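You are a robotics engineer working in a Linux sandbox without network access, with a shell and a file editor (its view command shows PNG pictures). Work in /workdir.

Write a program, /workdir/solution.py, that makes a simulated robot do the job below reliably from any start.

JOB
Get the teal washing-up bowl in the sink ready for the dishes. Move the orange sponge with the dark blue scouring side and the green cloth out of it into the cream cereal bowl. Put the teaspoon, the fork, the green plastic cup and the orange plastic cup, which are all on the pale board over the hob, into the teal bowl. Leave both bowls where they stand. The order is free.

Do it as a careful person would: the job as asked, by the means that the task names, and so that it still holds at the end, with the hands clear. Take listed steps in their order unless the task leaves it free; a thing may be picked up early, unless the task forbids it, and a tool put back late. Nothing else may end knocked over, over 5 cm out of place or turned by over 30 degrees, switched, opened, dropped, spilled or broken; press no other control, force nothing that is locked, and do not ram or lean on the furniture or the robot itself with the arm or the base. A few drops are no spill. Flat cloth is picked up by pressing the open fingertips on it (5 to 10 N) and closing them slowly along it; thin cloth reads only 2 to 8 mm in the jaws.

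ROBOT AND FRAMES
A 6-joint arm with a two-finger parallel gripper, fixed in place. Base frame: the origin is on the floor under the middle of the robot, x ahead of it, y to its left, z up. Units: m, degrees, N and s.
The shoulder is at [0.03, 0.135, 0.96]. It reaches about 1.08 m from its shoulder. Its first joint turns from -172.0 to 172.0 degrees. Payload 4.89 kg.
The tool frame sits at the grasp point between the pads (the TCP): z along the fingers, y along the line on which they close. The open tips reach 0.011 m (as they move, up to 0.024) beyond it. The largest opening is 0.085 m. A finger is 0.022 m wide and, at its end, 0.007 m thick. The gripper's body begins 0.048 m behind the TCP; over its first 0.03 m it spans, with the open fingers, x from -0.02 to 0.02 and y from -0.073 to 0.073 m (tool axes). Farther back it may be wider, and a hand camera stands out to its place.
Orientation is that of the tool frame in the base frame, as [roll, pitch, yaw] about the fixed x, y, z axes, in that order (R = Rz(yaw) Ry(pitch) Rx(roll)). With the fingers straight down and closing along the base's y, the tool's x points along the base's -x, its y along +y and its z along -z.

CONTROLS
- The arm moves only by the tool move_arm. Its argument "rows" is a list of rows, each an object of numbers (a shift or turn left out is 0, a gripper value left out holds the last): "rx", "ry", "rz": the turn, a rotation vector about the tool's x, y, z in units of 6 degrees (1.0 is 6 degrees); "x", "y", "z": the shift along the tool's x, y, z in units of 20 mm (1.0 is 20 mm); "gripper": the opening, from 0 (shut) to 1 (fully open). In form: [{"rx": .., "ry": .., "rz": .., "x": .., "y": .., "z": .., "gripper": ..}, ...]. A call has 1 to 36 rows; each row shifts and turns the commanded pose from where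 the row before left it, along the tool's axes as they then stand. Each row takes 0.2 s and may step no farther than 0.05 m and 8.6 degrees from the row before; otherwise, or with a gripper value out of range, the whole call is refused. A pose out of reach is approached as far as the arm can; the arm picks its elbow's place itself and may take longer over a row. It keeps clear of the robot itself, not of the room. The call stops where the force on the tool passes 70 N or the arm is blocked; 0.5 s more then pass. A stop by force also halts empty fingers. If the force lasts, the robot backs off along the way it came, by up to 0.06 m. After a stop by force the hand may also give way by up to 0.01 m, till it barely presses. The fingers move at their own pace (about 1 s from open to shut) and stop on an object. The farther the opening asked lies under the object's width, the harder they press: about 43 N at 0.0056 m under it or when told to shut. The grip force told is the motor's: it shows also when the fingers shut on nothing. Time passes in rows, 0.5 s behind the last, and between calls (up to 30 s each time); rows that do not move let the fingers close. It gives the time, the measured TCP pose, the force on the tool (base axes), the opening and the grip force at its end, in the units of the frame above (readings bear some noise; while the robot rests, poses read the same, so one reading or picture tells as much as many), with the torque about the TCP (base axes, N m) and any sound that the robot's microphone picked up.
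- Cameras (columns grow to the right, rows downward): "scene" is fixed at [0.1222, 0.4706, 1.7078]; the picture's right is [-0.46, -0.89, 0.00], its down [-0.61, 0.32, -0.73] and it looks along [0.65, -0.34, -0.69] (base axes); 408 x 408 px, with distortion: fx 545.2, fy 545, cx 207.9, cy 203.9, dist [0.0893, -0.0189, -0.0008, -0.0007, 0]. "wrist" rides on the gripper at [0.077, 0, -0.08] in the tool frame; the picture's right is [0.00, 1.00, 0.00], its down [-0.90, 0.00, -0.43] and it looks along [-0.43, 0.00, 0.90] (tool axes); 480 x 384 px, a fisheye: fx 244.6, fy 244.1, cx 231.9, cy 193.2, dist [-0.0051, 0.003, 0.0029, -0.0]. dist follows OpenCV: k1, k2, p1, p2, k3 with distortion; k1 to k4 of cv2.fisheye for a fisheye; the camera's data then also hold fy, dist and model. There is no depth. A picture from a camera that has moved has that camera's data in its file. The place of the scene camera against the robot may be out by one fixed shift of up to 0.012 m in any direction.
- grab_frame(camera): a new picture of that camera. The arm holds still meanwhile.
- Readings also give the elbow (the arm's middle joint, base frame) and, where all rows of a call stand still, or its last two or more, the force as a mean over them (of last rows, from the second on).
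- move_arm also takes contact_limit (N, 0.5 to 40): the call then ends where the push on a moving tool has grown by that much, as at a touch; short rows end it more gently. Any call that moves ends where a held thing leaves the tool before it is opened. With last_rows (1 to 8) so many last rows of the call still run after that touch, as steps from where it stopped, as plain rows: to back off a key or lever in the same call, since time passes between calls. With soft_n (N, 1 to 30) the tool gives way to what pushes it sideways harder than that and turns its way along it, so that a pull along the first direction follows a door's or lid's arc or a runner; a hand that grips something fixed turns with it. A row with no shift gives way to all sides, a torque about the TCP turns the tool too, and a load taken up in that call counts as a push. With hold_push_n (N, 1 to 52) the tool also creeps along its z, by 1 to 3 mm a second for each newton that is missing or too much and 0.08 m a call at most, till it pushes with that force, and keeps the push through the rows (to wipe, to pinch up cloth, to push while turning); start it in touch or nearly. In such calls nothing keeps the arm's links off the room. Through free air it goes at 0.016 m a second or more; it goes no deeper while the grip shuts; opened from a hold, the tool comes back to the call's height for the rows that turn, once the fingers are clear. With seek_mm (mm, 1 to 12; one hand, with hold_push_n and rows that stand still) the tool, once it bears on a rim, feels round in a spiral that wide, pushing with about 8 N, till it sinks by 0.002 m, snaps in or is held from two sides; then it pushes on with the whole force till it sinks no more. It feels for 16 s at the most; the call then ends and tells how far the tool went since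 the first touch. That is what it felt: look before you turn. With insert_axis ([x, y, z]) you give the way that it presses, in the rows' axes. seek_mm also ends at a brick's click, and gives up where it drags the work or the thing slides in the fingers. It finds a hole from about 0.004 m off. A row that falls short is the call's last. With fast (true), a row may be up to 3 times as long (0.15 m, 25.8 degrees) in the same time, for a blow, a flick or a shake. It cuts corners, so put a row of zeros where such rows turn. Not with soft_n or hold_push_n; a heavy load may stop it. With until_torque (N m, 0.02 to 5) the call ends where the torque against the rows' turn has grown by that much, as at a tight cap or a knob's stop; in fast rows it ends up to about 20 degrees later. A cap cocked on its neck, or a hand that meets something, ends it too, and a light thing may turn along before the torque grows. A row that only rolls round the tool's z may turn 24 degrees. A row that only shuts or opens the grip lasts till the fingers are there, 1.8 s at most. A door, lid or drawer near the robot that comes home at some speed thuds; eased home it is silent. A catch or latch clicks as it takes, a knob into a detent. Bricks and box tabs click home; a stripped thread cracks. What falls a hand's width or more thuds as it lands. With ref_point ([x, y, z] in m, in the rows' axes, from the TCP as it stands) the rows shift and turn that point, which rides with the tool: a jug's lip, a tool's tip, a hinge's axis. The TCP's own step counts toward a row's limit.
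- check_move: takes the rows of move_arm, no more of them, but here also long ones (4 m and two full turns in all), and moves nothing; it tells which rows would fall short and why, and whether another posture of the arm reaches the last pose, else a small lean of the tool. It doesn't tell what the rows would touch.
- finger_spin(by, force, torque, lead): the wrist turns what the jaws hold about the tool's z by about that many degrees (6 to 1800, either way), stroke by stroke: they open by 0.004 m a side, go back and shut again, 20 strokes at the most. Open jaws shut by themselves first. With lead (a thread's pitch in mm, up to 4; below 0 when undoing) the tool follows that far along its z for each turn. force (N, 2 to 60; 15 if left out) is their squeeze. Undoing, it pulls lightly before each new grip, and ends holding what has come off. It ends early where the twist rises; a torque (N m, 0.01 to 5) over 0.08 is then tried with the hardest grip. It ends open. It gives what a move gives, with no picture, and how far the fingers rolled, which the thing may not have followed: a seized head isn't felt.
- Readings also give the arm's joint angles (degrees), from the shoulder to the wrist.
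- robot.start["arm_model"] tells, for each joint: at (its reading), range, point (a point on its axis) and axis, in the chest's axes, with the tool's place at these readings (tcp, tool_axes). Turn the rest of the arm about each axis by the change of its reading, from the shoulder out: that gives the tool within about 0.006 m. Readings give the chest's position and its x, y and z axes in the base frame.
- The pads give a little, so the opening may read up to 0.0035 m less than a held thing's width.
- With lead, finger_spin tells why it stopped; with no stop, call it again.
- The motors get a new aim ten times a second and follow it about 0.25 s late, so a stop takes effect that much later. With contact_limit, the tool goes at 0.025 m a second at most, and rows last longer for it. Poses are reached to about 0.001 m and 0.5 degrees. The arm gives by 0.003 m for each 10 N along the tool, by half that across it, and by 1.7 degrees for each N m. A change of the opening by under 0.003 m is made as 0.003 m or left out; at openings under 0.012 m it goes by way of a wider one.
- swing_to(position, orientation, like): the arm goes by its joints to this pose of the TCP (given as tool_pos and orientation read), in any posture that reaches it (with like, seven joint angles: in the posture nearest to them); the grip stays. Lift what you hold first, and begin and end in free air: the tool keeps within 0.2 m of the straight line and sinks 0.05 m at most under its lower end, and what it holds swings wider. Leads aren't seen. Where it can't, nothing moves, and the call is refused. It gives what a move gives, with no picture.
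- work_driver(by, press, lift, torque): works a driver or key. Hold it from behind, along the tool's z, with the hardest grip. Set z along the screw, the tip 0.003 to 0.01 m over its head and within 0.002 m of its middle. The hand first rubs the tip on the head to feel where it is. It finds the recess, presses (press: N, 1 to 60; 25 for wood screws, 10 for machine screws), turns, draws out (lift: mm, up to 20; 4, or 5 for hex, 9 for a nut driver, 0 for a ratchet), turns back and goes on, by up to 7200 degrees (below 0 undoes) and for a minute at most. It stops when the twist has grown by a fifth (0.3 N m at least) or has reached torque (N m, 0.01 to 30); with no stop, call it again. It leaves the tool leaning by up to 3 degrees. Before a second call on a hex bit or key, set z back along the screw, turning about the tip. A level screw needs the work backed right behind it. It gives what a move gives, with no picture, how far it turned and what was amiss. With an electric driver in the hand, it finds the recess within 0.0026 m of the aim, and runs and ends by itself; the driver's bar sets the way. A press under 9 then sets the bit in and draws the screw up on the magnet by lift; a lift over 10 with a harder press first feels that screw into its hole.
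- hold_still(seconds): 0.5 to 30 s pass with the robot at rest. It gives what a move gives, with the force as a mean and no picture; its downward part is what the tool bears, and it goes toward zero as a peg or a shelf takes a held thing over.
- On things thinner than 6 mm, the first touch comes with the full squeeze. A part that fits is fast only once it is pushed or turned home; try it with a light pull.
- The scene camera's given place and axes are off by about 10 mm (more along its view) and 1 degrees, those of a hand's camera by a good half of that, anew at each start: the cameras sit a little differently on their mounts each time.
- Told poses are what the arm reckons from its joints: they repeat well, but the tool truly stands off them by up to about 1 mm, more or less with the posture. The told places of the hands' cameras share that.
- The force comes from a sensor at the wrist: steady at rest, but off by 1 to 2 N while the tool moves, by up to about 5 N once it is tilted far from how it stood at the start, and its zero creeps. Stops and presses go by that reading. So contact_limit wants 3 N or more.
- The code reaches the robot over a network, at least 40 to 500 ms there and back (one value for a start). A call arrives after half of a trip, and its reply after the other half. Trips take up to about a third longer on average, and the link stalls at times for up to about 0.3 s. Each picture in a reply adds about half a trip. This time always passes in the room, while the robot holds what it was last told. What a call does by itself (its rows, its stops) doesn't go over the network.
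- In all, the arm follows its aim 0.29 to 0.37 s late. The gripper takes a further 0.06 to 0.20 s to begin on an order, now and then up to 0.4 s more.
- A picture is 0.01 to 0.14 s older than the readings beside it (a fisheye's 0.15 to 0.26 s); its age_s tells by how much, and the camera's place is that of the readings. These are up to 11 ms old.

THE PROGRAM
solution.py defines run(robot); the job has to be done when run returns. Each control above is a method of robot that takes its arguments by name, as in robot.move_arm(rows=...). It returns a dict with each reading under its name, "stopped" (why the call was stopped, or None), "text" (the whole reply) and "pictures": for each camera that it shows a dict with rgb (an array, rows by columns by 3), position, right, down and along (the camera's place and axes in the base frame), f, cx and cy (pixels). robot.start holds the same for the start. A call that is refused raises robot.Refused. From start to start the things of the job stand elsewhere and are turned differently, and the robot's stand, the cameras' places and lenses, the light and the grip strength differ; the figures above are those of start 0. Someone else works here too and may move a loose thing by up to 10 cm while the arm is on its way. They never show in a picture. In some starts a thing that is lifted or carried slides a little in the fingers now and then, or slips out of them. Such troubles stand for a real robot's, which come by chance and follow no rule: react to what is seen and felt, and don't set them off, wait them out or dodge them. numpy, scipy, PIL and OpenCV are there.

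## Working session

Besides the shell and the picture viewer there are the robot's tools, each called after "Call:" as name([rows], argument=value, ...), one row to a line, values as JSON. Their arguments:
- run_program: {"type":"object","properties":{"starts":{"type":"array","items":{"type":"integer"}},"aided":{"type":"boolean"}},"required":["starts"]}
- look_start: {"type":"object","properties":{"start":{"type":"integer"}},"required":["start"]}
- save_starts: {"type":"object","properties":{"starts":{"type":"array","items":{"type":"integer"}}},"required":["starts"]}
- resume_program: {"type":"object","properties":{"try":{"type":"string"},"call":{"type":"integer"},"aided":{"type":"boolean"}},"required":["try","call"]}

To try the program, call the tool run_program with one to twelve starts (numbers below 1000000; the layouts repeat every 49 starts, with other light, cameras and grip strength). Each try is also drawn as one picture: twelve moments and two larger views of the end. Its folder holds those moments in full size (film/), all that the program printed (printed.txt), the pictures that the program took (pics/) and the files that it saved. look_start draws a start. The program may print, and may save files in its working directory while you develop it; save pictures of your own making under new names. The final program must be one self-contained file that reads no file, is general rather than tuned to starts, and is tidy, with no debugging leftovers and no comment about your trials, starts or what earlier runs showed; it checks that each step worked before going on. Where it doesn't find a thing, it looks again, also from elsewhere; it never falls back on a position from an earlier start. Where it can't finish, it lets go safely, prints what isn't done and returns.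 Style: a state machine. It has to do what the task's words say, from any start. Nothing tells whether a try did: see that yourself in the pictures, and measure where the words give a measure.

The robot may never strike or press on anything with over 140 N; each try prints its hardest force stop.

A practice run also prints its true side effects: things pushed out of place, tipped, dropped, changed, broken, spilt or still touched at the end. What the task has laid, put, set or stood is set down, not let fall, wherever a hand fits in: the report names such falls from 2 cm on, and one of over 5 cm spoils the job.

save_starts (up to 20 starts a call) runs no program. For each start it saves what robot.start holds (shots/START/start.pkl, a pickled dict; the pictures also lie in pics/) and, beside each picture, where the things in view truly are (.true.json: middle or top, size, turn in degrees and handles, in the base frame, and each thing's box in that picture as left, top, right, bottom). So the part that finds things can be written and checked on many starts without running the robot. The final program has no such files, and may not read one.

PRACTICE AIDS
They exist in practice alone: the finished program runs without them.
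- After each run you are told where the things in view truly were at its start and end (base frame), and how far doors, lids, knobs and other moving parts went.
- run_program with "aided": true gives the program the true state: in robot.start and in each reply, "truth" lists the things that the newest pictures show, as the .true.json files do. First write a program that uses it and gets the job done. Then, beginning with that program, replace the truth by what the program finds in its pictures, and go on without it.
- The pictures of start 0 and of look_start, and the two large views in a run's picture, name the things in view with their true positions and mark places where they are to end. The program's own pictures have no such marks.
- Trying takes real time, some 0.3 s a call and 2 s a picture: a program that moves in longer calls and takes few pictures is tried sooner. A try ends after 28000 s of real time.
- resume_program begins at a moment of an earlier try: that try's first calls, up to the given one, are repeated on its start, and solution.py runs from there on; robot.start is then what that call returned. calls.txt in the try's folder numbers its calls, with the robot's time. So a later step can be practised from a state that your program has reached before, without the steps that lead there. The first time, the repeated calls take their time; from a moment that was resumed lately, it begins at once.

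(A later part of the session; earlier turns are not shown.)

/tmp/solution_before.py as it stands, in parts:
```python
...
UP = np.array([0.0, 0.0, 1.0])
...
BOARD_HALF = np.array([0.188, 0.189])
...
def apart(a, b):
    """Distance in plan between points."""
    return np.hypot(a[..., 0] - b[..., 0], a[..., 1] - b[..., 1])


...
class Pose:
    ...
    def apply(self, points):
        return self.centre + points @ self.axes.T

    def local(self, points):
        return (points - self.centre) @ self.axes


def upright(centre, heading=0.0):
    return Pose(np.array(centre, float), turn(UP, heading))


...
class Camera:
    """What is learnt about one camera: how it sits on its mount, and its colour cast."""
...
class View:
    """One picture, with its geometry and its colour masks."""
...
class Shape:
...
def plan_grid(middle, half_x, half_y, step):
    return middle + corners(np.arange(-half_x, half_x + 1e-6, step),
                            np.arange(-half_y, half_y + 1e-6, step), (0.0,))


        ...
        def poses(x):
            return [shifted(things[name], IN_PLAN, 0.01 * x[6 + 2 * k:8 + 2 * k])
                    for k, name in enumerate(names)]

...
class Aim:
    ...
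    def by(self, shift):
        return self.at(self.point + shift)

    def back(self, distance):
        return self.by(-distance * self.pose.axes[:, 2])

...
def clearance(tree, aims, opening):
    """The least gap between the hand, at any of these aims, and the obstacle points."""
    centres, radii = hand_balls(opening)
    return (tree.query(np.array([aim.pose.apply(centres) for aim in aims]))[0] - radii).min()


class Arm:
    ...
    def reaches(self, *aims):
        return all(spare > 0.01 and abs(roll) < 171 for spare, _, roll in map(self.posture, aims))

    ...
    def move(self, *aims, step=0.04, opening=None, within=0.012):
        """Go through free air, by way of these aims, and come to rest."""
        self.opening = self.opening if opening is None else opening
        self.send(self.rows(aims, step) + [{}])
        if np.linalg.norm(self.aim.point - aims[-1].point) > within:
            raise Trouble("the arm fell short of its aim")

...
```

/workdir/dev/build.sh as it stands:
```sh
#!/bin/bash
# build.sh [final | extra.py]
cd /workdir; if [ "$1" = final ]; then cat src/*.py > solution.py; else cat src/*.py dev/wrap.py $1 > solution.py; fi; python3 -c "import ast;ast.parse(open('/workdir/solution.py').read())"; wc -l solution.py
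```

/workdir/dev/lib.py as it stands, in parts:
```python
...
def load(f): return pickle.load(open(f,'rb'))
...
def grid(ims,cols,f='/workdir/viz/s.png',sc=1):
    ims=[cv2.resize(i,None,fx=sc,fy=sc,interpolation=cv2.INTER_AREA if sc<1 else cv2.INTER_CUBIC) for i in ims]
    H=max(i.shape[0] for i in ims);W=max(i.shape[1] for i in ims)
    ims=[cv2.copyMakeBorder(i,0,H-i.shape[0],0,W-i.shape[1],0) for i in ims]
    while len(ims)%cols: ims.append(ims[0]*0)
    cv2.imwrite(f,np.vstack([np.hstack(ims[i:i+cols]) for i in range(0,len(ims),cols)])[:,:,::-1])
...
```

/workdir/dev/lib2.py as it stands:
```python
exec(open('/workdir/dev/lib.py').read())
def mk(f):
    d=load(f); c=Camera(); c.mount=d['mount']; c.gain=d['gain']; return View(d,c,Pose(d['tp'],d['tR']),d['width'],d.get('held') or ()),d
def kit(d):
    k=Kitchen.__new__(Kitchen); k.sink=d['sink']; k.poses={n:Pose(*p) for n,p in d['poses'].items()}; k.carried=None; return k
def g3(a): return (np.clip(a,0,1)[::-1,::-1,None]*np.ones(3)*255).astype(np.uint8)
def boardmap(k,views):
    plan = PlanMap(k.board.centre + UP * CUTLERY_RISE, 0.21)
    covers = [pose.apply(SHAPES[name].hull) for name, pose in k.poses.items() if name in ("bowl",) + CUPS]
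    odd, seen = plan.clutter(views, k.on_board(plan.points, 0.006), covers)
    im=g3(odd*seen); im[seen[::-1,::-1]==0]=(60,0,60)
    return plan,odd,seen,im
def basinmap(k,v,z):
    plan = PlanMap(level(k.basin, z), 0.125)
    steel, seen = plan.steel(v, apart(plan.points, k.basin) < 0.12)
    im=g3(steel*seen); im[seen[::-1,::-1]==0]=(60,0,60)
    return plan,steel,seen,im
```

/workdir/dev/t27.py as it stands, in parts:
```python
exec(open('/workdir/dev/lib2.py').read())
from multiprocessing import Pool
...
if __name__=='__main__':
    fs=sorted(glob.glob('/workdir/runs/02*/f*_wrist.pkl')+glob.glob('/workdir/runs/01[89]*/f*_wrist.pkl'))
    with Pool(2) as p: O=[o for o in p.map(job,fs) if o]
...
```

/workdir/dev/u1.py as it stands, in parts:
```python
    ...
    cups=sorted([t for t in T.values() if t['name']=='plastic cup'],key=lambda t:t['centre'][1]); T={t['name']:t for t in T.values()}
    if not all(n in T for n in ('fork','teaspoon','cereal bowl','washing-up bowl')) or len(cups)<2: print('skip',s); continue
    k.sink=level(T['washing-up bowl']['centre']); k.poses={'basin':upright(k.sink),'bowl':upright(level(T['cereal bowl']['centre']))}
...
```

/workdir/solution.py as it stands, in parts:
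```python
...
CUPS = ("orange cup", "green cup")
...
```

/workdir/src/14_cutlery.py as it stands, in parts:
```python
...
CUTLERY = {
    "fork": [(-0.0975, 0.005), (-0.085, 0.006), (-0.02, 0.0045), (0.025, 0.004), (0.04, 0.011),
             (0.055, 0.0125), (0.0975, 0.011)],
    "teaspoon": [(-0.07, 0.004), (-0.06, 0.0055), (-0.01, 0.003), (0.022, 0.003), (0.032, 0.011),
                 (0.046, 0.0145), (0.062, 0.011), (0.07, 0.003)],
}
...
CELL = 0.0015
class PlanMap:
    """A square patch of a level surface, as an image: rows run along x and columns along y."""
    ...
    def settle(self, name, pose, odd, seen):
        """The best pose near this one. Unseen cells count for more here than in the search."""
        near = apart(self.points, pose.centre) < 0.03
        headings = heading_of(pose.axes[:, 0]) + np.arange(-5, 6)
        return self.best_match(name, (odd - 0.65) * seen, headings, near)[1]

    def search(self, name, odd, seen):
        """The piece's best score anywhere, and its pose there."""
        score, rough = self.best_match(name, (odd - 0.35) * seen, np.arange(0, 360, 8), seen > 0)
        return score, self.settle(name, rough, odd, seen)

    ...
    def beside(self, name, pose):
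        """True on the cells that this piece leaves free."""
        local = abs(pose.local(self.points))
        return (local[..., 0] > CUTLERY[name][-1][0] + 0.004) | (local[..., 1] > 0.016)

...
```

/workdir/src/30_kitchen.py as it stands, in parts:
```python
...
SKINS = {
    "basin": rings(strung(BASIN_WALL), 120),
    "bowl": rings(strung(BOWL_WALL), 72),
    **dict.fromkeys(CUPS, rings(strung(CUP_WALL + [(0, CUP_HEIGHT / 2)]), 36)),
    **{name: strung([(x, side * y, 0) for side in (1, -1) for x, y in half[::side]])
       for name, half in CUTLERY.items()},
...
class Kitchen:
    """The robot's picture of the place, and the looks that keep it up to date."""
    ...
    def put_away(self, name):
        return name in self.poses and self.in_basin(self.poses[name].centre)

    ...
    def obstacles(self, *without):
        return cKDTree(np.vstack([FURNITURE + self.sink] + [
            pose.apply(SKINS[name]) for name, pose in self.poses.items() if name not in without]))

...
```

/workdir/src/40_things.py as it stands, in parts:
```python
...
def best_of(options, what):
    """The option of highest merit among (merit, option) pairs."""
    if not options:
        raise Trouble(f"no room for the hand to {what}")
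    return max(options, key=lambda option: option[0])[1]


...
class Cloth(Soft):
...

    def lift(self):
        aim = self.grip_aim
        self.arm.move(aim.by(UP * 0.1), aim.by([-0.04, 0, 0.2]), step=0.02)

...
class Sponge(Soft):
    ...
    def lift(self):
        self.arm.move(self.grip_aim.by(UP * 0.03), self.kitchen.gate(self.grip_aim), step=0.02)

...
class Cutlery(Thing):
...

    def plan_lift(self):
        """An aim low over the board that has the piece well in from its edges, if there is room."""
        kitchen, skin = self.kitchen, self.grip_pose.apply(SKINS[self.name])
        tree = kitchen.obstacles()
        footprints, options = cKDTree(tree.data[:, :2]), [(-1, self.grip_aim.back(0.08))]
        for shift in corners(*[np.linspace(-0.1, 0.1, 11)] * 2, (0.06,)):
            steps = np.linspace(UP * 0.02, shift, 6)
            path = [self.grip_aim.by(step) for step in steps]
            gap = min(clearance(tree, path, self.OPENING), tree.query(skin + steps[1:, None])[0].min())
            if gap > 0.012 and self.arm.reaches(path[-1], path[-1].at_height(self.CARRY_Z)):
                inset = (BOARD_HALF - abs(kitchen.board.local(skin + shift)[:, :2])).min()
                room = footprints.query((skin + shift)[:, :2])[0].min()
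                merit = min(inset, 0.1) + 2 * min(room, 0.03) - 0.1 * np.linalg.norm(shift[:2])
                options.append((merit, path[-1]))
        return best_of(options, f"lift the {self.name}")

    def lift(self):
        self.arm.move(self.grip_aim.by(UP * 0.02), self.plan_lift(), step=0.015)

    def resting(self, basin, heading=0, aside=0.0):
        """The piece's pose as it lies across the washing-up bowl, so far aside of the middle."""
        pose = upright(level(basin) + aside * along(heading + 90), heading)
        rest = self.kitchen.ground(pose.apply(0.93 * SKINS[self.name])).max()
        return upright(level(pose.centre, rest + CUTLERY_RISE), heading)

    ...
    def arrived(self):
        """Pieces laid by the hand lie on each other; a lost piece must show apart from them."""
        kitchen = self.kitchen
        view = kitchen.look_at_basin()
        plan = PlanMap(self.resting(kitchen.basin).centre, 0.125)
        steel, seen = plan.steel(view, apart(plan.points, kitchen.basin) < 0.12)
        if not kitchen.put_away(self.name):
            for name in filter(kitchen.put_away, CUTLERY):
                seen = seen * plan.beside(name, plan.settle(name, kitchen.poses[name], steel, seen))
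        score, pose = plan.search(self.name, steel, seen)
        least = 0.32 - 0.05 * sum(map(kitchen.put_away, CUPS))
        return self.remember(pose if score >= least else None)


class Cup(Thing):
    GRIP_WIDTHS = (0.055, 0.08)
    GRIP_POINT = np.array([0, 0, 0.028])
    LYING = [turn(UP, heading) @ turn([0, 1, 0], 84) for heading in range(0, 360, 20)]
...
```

View /workdir/viz/s.png

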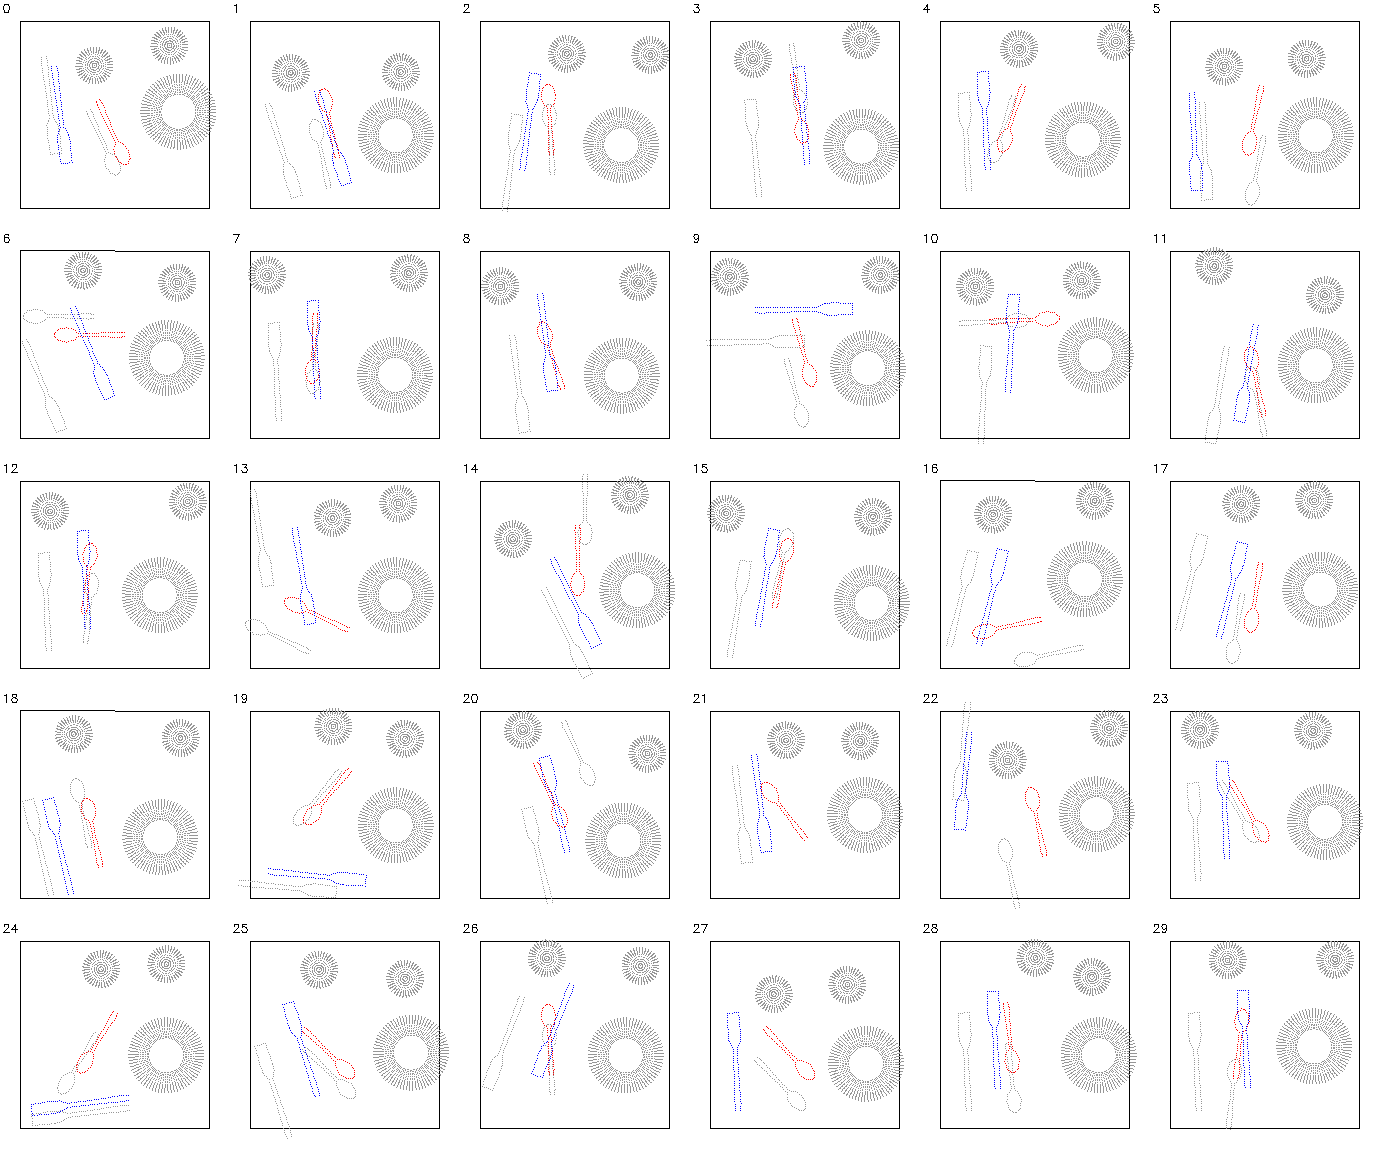

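```bash
cd /workdir && python - <<'E'
s=open('src/40_things.py').read()
a=s.index('    def plan_lift(self):'); b=s.index('    def lift(self):\n        self.arm.move(self.grip_aim.by(UP * 0.02), self.plan_lift()')
s=s[:a]+'''    def plan_lift(self):
        """An aim low over a free part of the board, so that the piece is not raised at an edge."""
        board, skin = self.kitchen.board, self.grip_pose.apply(SKINS[self.name])
        tree, options = self.kitchen.obstacles(), [(-math.inf, self.grip_aim.back(0.08))]
        footprints = cKDTree(tree.data[:, :2])
        for shift in plan_grid(UP * 0.06, 0.1, 0.1, 0.02):
            steps = np.linspace(UP * 0.02, shift, 6)
            path = [self.grip_aim.by(step) for step in steps]
            gaps = clearance(tree, path, self.OPENING), tree.query(skin + steps[1:, None])[0].min()
            if min(gaps) > 0.012 and self.arm.reaches(*path):
                deep, wide = (BOARD_HALF - abs(board.local(skin + shift)[:, :2])).min(0)
                room = footprints.query((skin + shift)[:, :2])[0].min()
                merit = min(deep, 0.11) + min(wide, 0.08) / 2 + 2 * min(room, 0.03)
                options.append((merit - np.linalg.norm(shift[:2]) / 10, path[-1]))
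        return best_of(options, f"lift the {self.name}")

'''+s[b:]
open('src/40_things.py','w').write(s)
E
python dev/u1.py
```

```text
inset before, after, front before, after, shift, rise, time
[[-0.023 -0.015 -0.019  0.048  0.     0.06   0.128]
 [-0.011  0.02  -0.001  0.08   0.02   0.06   0.143]
 [ 0.004  0.073  0.017  0.088  0.045  0.06   0.163]
 [ 0.023  0.086  0.039  0.101  0.072  0.06   0.211]
 [ 0.059  0.102  0.084  0.112  0.102  0.06   0.283]
 [ 0.11   0.117  0.248  0.247  0.128  0.06   0.48 ]]
0 98
```

View /workdir/viz/s.png

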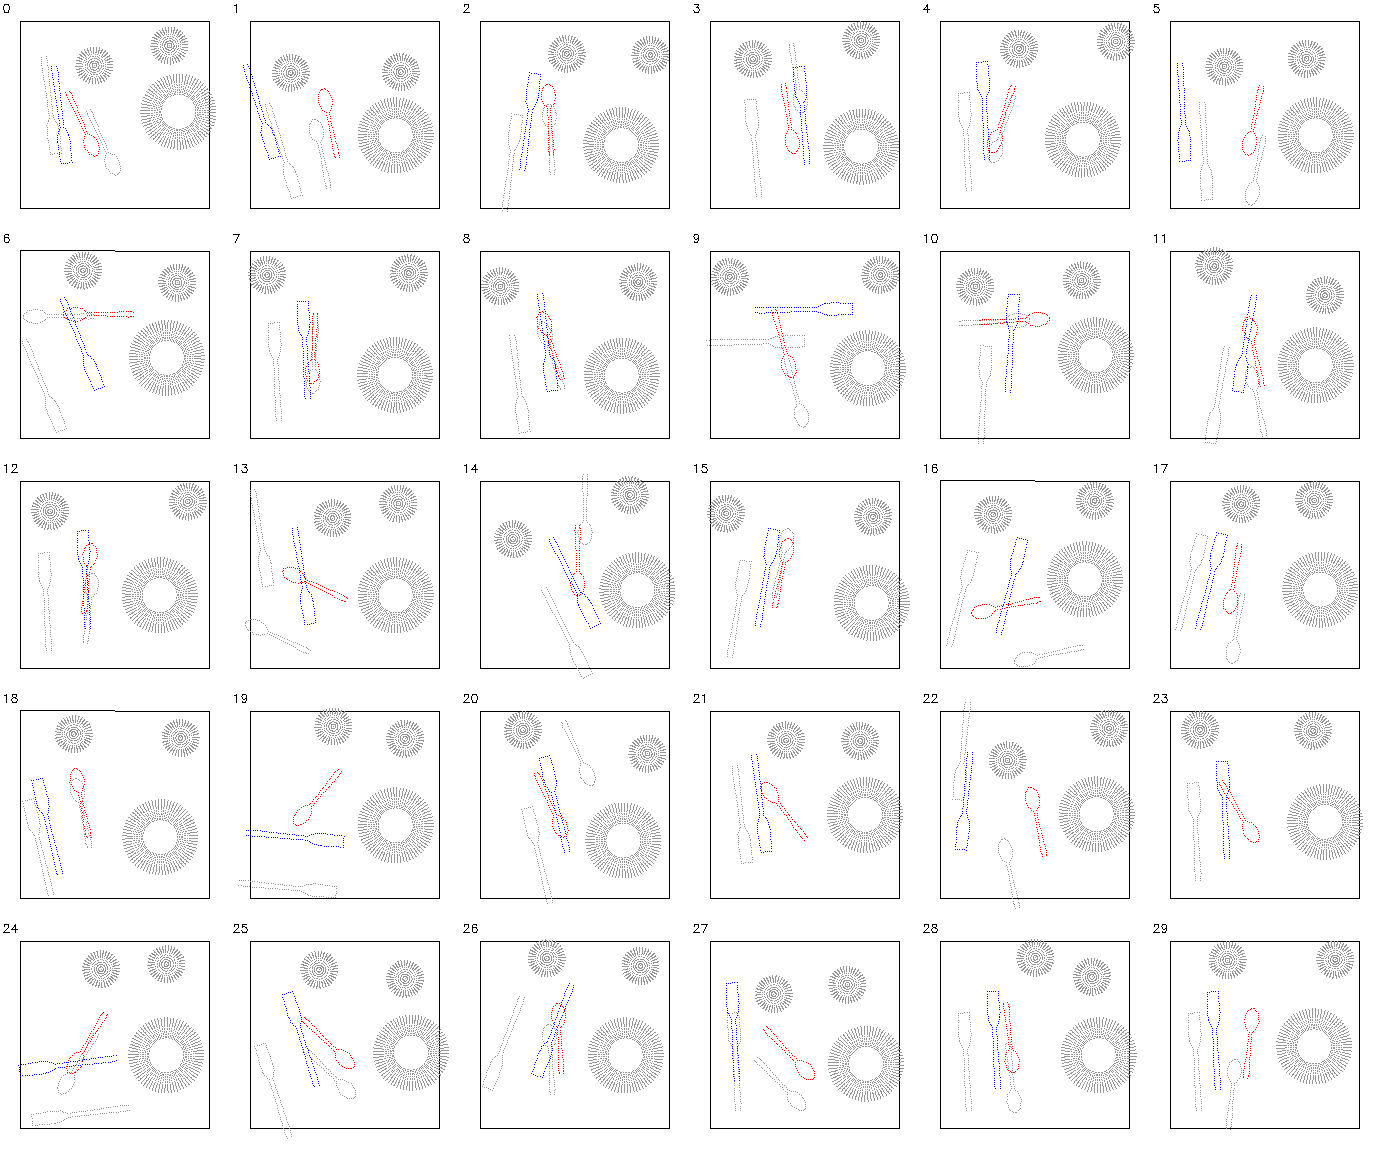

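```bash
cd /workdir && python - <<'E'
s=open('src/40_things.py').read()
a=s.index('    def plan_lift(self):'); b=s.index('    def resting(self, basin')
s=s[:a]+'''    def plan_lift(self):
        """An aim low over a free part of the board, so that the piece is not raised at an edge.

        A piece that falls skids along its length, so it wants room beyond both of its ends.
        """
        board, skin = self.kitchen.board, self.grip_pose.apply(SKINS[self.name])
        ends = self.grip_pose.apply(np.outer((-1, 1), [CUTLERY[self.name][-1][0] + 0.04, 0, 0]))
        tree, options = self.kitchen.obstacles(), [(-math.inf, self.grip_aim.back(0.08))]
        footprints = cKDTree(tree.data[:, :2])
        for shift in plan_grid(UP * 0.06, 0.1, 0.1, 0.02):
            steps = np.linspace(UP * 0.02, shift, 6)
            path = [self.grip_aim.by(step) for step in steps]
            gaps = clearance(tree, path, self.OPENING), tree.query(skin + steps[1:, None])[0].min()
            if min(gaps) > 0.012 and self.arm.reaches(*path):
                insets = BOARD_HALF - abs(board.local(ends + shift)[:, :2])
                room = footprints.query((skin + shift)[:, :2])[0].min()
                risk = np.exp(-insets / 0.04).sum() + 2 * math.exp(-room / 0.012)
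                options.append((-risk - np.linalg.norm(shift[:2]), path[-1]))
        return best_of(options, f"lift the {self.name}")

    def lift(self):
        self.arm.move(self.grip_aim.by(UP * 0.02), self.plan_lift(), step=0.02)

'''+s[b:]
open('src/40_things.py','w').write(s)
E
python dev/u1.py
```

```text
inset before, after, front before, after, shift, rise, time
[[-0.023  0.01  -0.019  0.01   0.     0.06   0.124]
 [-0.011  0.033 -0.001  0.048  0.02   0.06   0.14 ]
 [ 0.004  0.066  0.017  0.074  0.045  0.06   0.159]
 [ 0.023  0.083  0.039  0.089  0.076  0.06   0.206]
 [ 0.059  0.101  0.084  0.11   0.102  0.06   0.276]
 [ 0.11   0.117  0.248  0.247  0.141  0.06   0.465]]
0 98
```

View /workdir/viz/s.png

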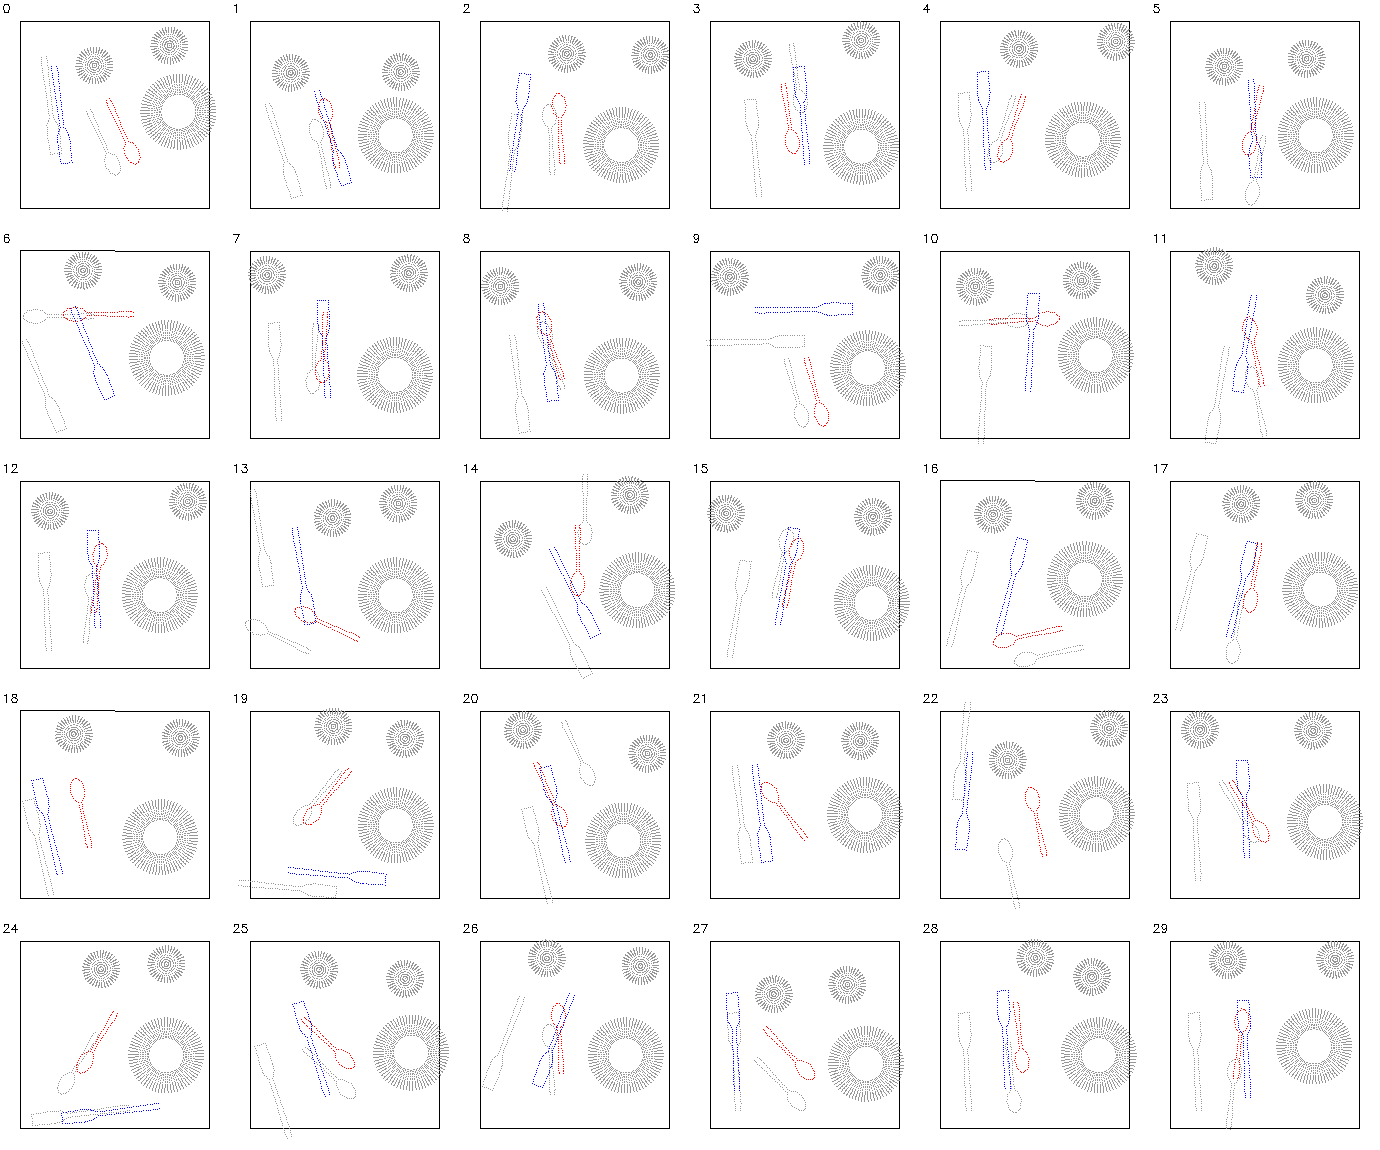

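```bash
cd /workdir && cat > dev/u2.py <<'E'
exec(open('/workdir/dev/lib2.py').read())
import re
def score(name,k,v,mask):
    th=Cutlery.__new__(Cutlery); th.name=name; th.kitchen=k
    plan = PlanMap(th.resting(k.basin).centre, 0.125)
    steel, seen = plan.steel(v, apart(plan.points, k.basin) < 0.12)
    if mask:
        for n in filter(k.put_away, CUTLERY):
            if n!=name: seen = seen * plan.beside(n, plan.settle(n, k.poses[n], steel, seen))
    return plan.search(name, steel, seen)
out=[]
for r in sorted(glob.glob('/workdir/runs/03[56]_*')):
    fs=sorted(glob.glob(r+'/f*_wrist.pkl')); ds=[load(f) for f in fs]
    for i,(d,e) in enumerate(zip(ds,ds[1:])):
        if d['sink'] is None or 'basin' not in e['poses']: continue
        k=kit(e)
        if k.put_away('teaspoon') and not kit(d).put_away('teaspoon') and not k.put_away('fork'):
            v,_=mk(fs[i]); out.append((score('teaspoon',k,v,False)[0],score('fork',k,v,False)[0],score('fork',k,v,True)[0])); break
print('spoon only: own score, fork unmasked, fork masked'); print(np.percentile(out,[0,50,100],axis=0).round(2),len(out))
from PIL import Image
def view(n):
    j=json.load(open(f'/workdir/runs/045_start2479/pics/{n}_wrist.json')); j={a:np.array(b) if isinstance(b,list) else b for a,b in j.items()}
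    j['rgb']=np.array(Image.open(f'/workdir/runs/045_start2479/pics/{n}_wrist.png').convert('RGB')); return View(j,Camera())
k=Kitchen.__new__(Kitchen); k.sink=np.array([.866,-.16,0]); k.poses={'basin':upright(k.sink),'bowl':upright([.758,.19,0])}
k.poses['fork']=score('fork',k,view('154'),False)[1]
for n in ('154','170','187','200','202'):
    try: v=view(n)
    except FileNotFoundError: continue
    print(n,v.picture['position'],'fork only: own %.2f spoon unmasked %.2f masked %.2f'%(score('fork',k,v,False)[0],score('teaspoon',k,v,False)[0],score('teaspoon',k,v,True)[0]))
E
python dev/u2.py
```

```text
spoon only: own score, fork unmasked, fork masked
[[0.48 0.17 0.01]
 [0.61 0.27 0.01]
 [0.66 0.3  0.02]] 24
154 [ 0.8337 -0.1531  1.1837] fork only: own 0.74 spoon unmasked 0.70 masked 0.17
170 [ 0.8325 -0.1503  1.1834] fork only: own 0.72 spoon unmasked 0.68 masked 0.17
187 [ 0.8336 -0.1512  1.184 ] fork only: own 0.51 spoon unmasked 0.54 masked 0.25
200 [ 0.8332 -0.1511  1.1837] fork only: own 0.53 spoon unmasked 0.54 masked 0.27
202 [ 0.8333 -0.1505  1.1838] fork only: own 0.54 spoon unmasked 0.54 masked 0.26
```

```bash
cd /workdir && cat >> dev/u2.py <<'E'
ims=[]
for n in ('154','187','200'):
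    v=view(n); plan,steel,seen,im=basinmap(k,v,0.781)
    sc,p=score('teaspoon',k,v,True); im=im.copy()
    for q in p.apply(SKINS['teaspoon']):
        c=(q-plan.origin)/CELL; im[plan.size-1-int(c[0]),plan.size-1-int(c[1])]=(255,0,0)
    ims+= [cv2.resize(im,None,fx=2.3,fy=2.3),v.picture['rgb']]
grid(ims[::2]+ims[1::2],3)
E
python dev/u2.py >/dev/null
```

```text
Traceback (most recent call last):
  File "/workdir/dev/u2.py", line 35, in <module>
    c=(q-plan.origin)/CELL; im[plan.size-1-int(c[0]),plan.size-1-int(c[1])]=(255,0,0)
                            ~~^^^^^^^^^^^^^^^^^^^^^^^^^^^^^^^^^^^^^^^^^^^^^
IndexError: index 170 is out of bounds for axis 1 with size 167
```

View /workdir/viz/s.png

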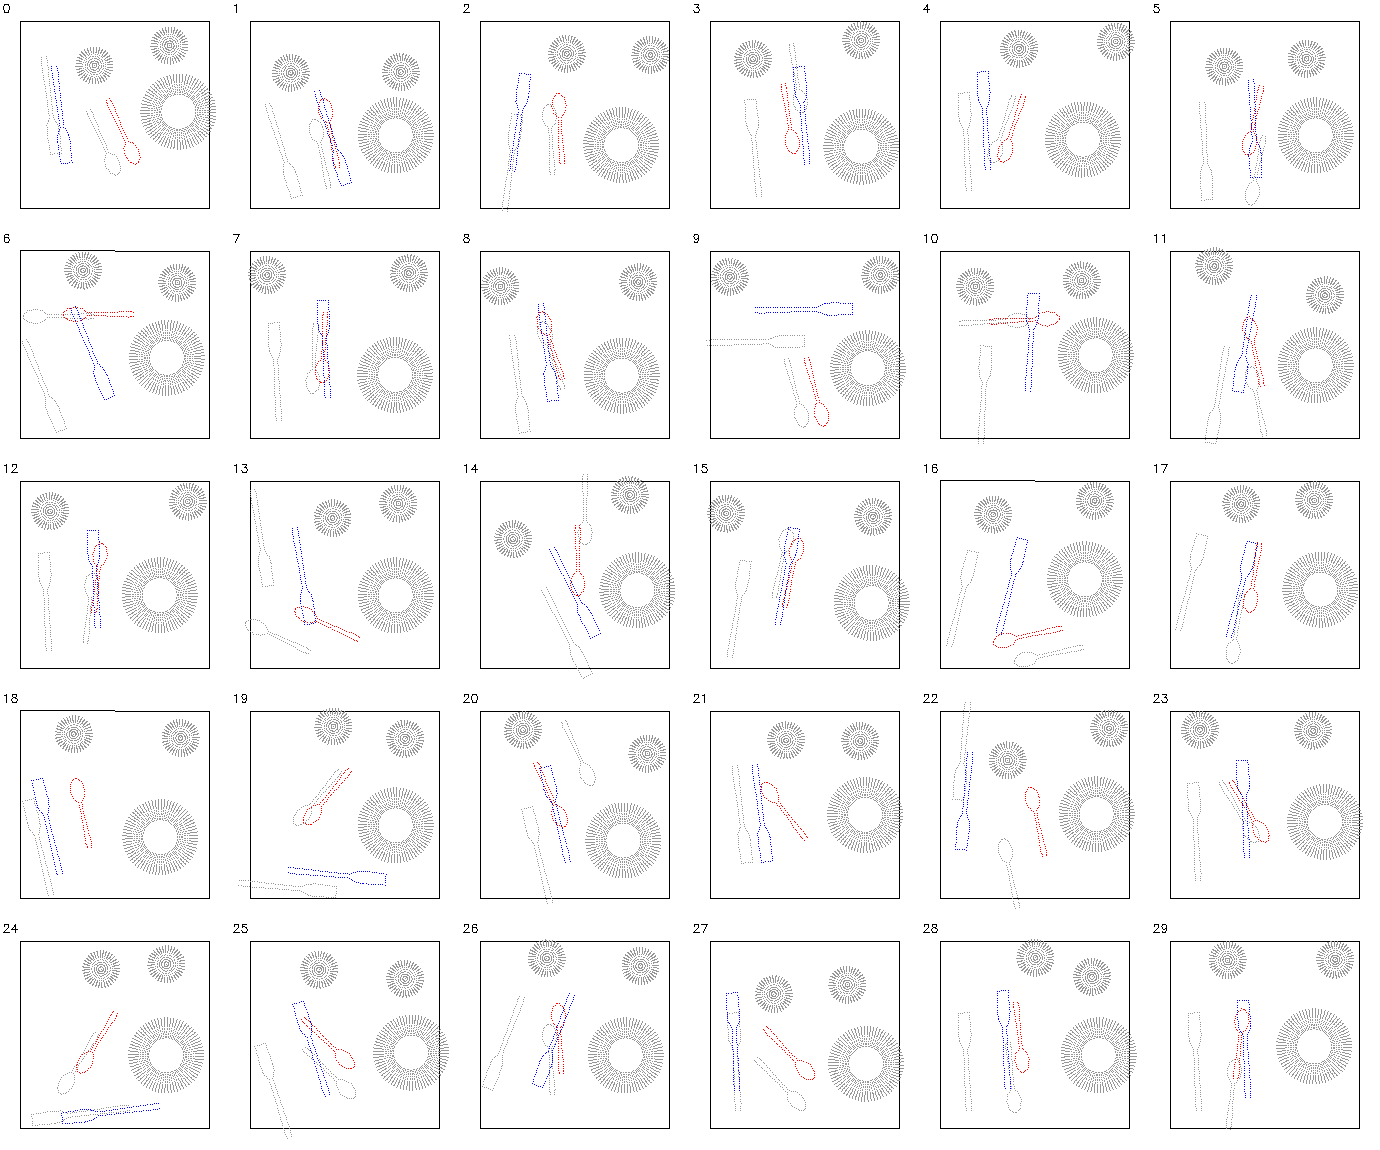

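```bash
cd /workdir && sed -i 's|im\[plan.size-1-int(c\[0\]),plan.size-1-int(c\[1\])\]=(255,0,0)|cv2.circle(im,(plan.size-1-int(c[1]),plan.size-1-int(c[0])),0,(255,0,0))|' dev/u2.py && python dev/u2.py >/dev/null && echo drawn
```

```text
drawn
```

View /workdir/viz/s.png

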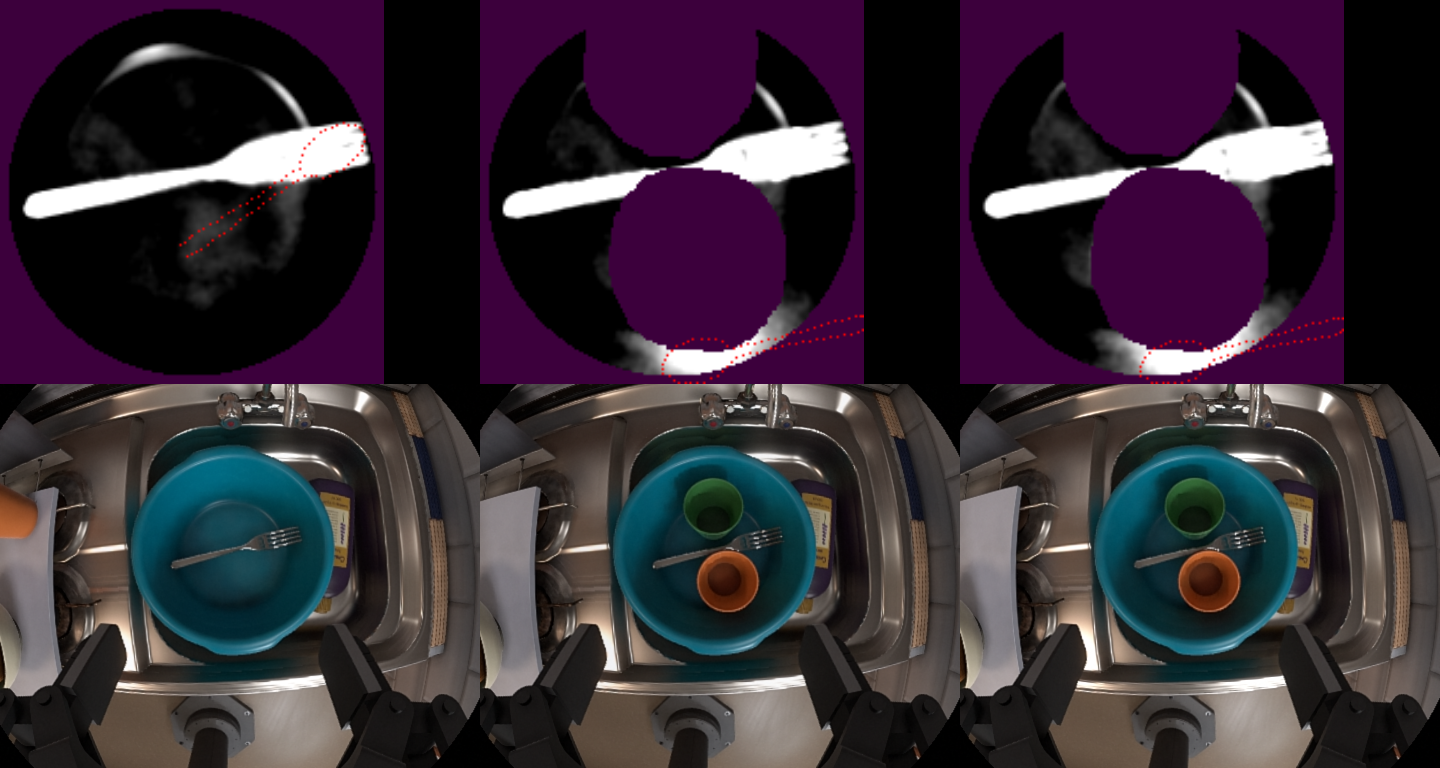

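```bash
cd /workdir && python - <<'E'
s=open('src/40_things.py').read()
a='''        if not kitchen.put_away(self.name):
            for name in filter(kitchen.put_away, CUTLERY):
                seen = seen * plan.beside(name, plan.settle(name, kitchen.poses[name], steel, seen))
        score, pose = plan.search(self.name, steel, seen)
        least = 0.32 - 0.05 * sum(map(kitchen.put_away, CUPS))
'''
b='''        least = 0.32 - 0.05 * sum(map(kitchen.put_away, CUPS))
        if not kitchen.put_away(self.name):
            least = 0.42
            for name in filter(kitchen.put_away, CUTLERY):
                seen = seen * plan.beside(name, plan.settle(name, kitchen.poses[name], steel, seen))
        score, pose = plan.search(self.name, steel, seen)
'''
assert a in s; open('src/40_things.py','w').write(s.replace(a,b))
E
cat > dev/u3.py <<'E'
exec(open('/workdir/dev/u2.py').read().split('out=[]')[0])
out=[]
for r in sorted(glob.glob('/workdir/runs/03[56]_*')):
    f=sorted(glob.glob(r+'/f*_wrist.pkl'))[-1]; v,d=mk(f); k=kit(d)
    out.append((score('teaspoon',k,v,False)[0],score('fork',k,v,False)[0],score('teaspoon',k,v,True)[0],score('fork',k,v,True)[0]))
print('end pictures: spoon, fork, spoon with the fork masked, fork with the spoon masked'); print(np.percentile(out,[0,50,90,100],axis=0).round(2),len(out))
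E
python dev/u3.py; dev/build.sh final; awk 'length>100' solution.py; python -m pyflakes solution.py 2>&1 | head
```

```text
end pictures: spoon, fork, spoon with the fork masked, fork with the spoon masked
[[0.42 0.3  0.08 0.09]
 [0.51 0.45 0.19 0.17]
 [0.57 0.57 0.24 0.2 ]
 [0.59 0.6  0.28 0.27]] 24
1592 solution.py
python3.13: No module named pyflakes
```

Call:
resume_program(try="045_start2479", call=69)

```text
start 2479: the program ran to its end; ended at 496 s after 192 calls; force stops 0; side effects: teaspoon on the floor; picture: runs/046_start2479/film.png
truly, at the start (base frame, m): scouring sponge middle [0.895, -0.229, 0.819]; cereal bowl middle [0.758, 0.183, 0.946], turned 80.0 degrees; microfibre cloth middle [0.874, -0.138, 0.792], its own corners [[0.818, -0.074, 0.842], [0.789, -0.21, 0.805], [0.925, -0.146, 0.812], [0.947, -0.11, 0.824]], 41% lying open; teaspoon middle [0.671, 0.352, 0.919], turned -8.0 degrees; washing-up bowl middle [0.866, -0.16, 0.824], turned -87.0 degrees; fork middle [0.74, 0.42, 0.923], turned 0.0 degrees; plastic cup middle [0.929, 0.132, 0.962], turned -116.0 degrees; plastic cup middle [0.939, 0.347, 0.962], turned -72.0 degrees
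truly, at the end (base frame, m): scouring sponge middle [0.759, 0.151, 0.98]; cereal bowl middle [0.758, 0.19, 0.946], turned 79.0 degrees; microfibre cloth middle [0.757, 0.211, 0.961], its own corners [[0.732, 0.237, 0.945], [0.722, 0.18, 0.928], [0.808, 0.21, 0.962], [0.788, 0.208, 0.927]], 15% lying open; teaspoon middle [0.268, 0.177, 0.008], turned -80.0 degrees; washing-up bowl middle [0.866, -0.16, 0.824], turned -87.0 degrees; fork middle [0.865, -0.163, 0.817], turned -80.0 degrees; plastic cup middle [0.82, -0.161, 0.824], turned -136.0 degrees; plastic cup middle [0.916, -0.162, 0.824], turned -105.0 degrees
truly, parts that move: flame guard turns from 0 (shut) to 94 (open) degrees: 94 at the start, 94 to 94 on the way, 94 at the end; front ring knob turns from 0 (shut) to 150 (open) degrees: 0 at the start, 0 to 0 on the way, 0 at the end; folding leaf turns from 0 (shut) to 165 (open) degrees: -0 at the start, -0 to -0 on the way, -0 at the end; worktop lid turns from 0 (shut) to 97 (open) degrees: 97 at the start, 97 to 97 on the way, 97 at the end; tap spout turns from 0 (shut) to 90 (open) degrees: 0 at the start, 0 to 0 on the way, 0 at the end; hot tap turns from 0 (shut) to 120 (open) degrees: 0 at the start, 0 to 0 on the way, 0 at the end; cold tap turns from 0 (shut) to 120 (open) degrees: 0 at the start, 0 to 0 on the way, 0 at the end; spout hinge turns from 0 (shut) to 88 (open) degrees: 0 at the start, 0 to 0 on the way, 0 at the end
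Moving the cloth.
Moving the sponge.
Moving the teaspoon.
VERIFY: the teaspoon is not seen in its bowl
Moving the teaspoon.
VERIFY: the teaspoon is not seen in its bowl
Moving the teaspoon.
VERIFY: the teaspoon is not seen in its bowl
Moving the teaspoon.
VERIFY: the teaspoon is not seen in its bowl
Moving the teaspoon.
VERIFY: the teaspoon is not seen in its bowl
Moving the teaspoon.
VERIFY: the teaspoon is not seen in its bowl
Moving the fork.
Moving the green cup.
Moving the orange cup.
Moving the teaspoon.
VERIFY: the teaspoon is not seen in its bowl
Moving the teaspoon.
VERIFY: the teaspoon is not seen in its bowl
Moving the teaspoon.
VERIFY: the teaspoon is not seen in its bowl
Not done, not seen in its bowl: teaspoon.
```

Call:
run_program(starts=[2479])

```text
start 2479: the program ran to its end; ended at 308 s after 141 calls; force stops 0; side effects: none; picture: runs/047_start2479/film.png
truly, at the start (base frame, m): scouring sponge middle [0.895, -0.229, 0.819]; cereal bowl middle [0.758, 0.183, 0.946], turned 80.0 degrees; microfibre cloth middle [0.874, -0.138, 0.792], its own corners [[0.818, -0.074, 0.842], [0.789, -0.21, 0.805], [0.925, -0.146, 0.812], [0.947, -0.11, 0.824]], 41% lying open; teaspoon middle [0.671, 0.352, 0.919], turned -8.0 degrees; washing-up bowl middle [0.866, -0.16, 0.824], turned -87.0 degrees; fork middle [0.74, 0.42, 0.923], turned 0.0 degrees; plastic cup middle [0.929, 0.132, 0.962], turned -116.0 degrees; plastic cup middle [0.939, 0.347, 0.962], turned -72.0 degrees
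truly, at the end (base frame, m): scouring sponge middle [0.762, 0.154, 0.973]; cereal bowl middle [0.759, 0.191, 0.946], turned 80.0 degrees; microfibre cloth middle [0.764, 0.209, 0.967], its own corners [[0.758, 0.233, 0.933], [0.745, 0.22, 0.925], [0.793, 0.24, 0.954], [0.771, 0.243, 0.943]], 18% lying open; teaspoon middle [0.864, -0.16, 0.781], turned -80.0 degrees; washing-up bowl middle [0.865, -0.16, 0.824], turned -87.0 degrees; fork middle [0.865, -0.163, 0.816], turned -79.0 degrees; plastic cup middle [0.819, -0.174, 0.824], turned -113.0 degrees; plastic cup middle [0.914, -0.161, 0.824], turned -105.0 degrees
truly, parts that move: flame guard turns from 0 (shut) to 94 (open) degrees: 94 at the start, 94 to 94 on the way, 94 at the end; front ring knob turns from 0 (shut) to 150 (open) degrees: 0 at the start, 0 to 0 on the way, 0 at the end; folding leaf turns from 0 (shut) to 165 (open) degrees: -0 at the start, -0 to -0 on the way, -0 at the end; sink plug's pull ring turns from 0 (shut) to 180 (open) degrees: -0 at the start, -0 to -0 on the way, -0 at the end; worktop lid turns from 0 (shut) to 97 (open) degrees: 97 at the start, 97 to 97 on the way, 97 at the end; tap spout turns from 0 (shut) to 90 (open) degrees: 0 at the start, 0 to 0 on the way, 0 at the end; hot tap turns from 0 (shut) to 120 (open) degrees: 0 at the start, 0 to 0 on the way, 0 at the end; cold tap turns from 0 (shut) to 120 (open) degrees: 0 at the start, 0 to 0 on the way, 0 at the end
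Moving the cloth.
Moving the sponge.
Moving the teaspoon.
Moving the fork.
Moving the green cup.
Moving the orange cup.
The job is done.
```

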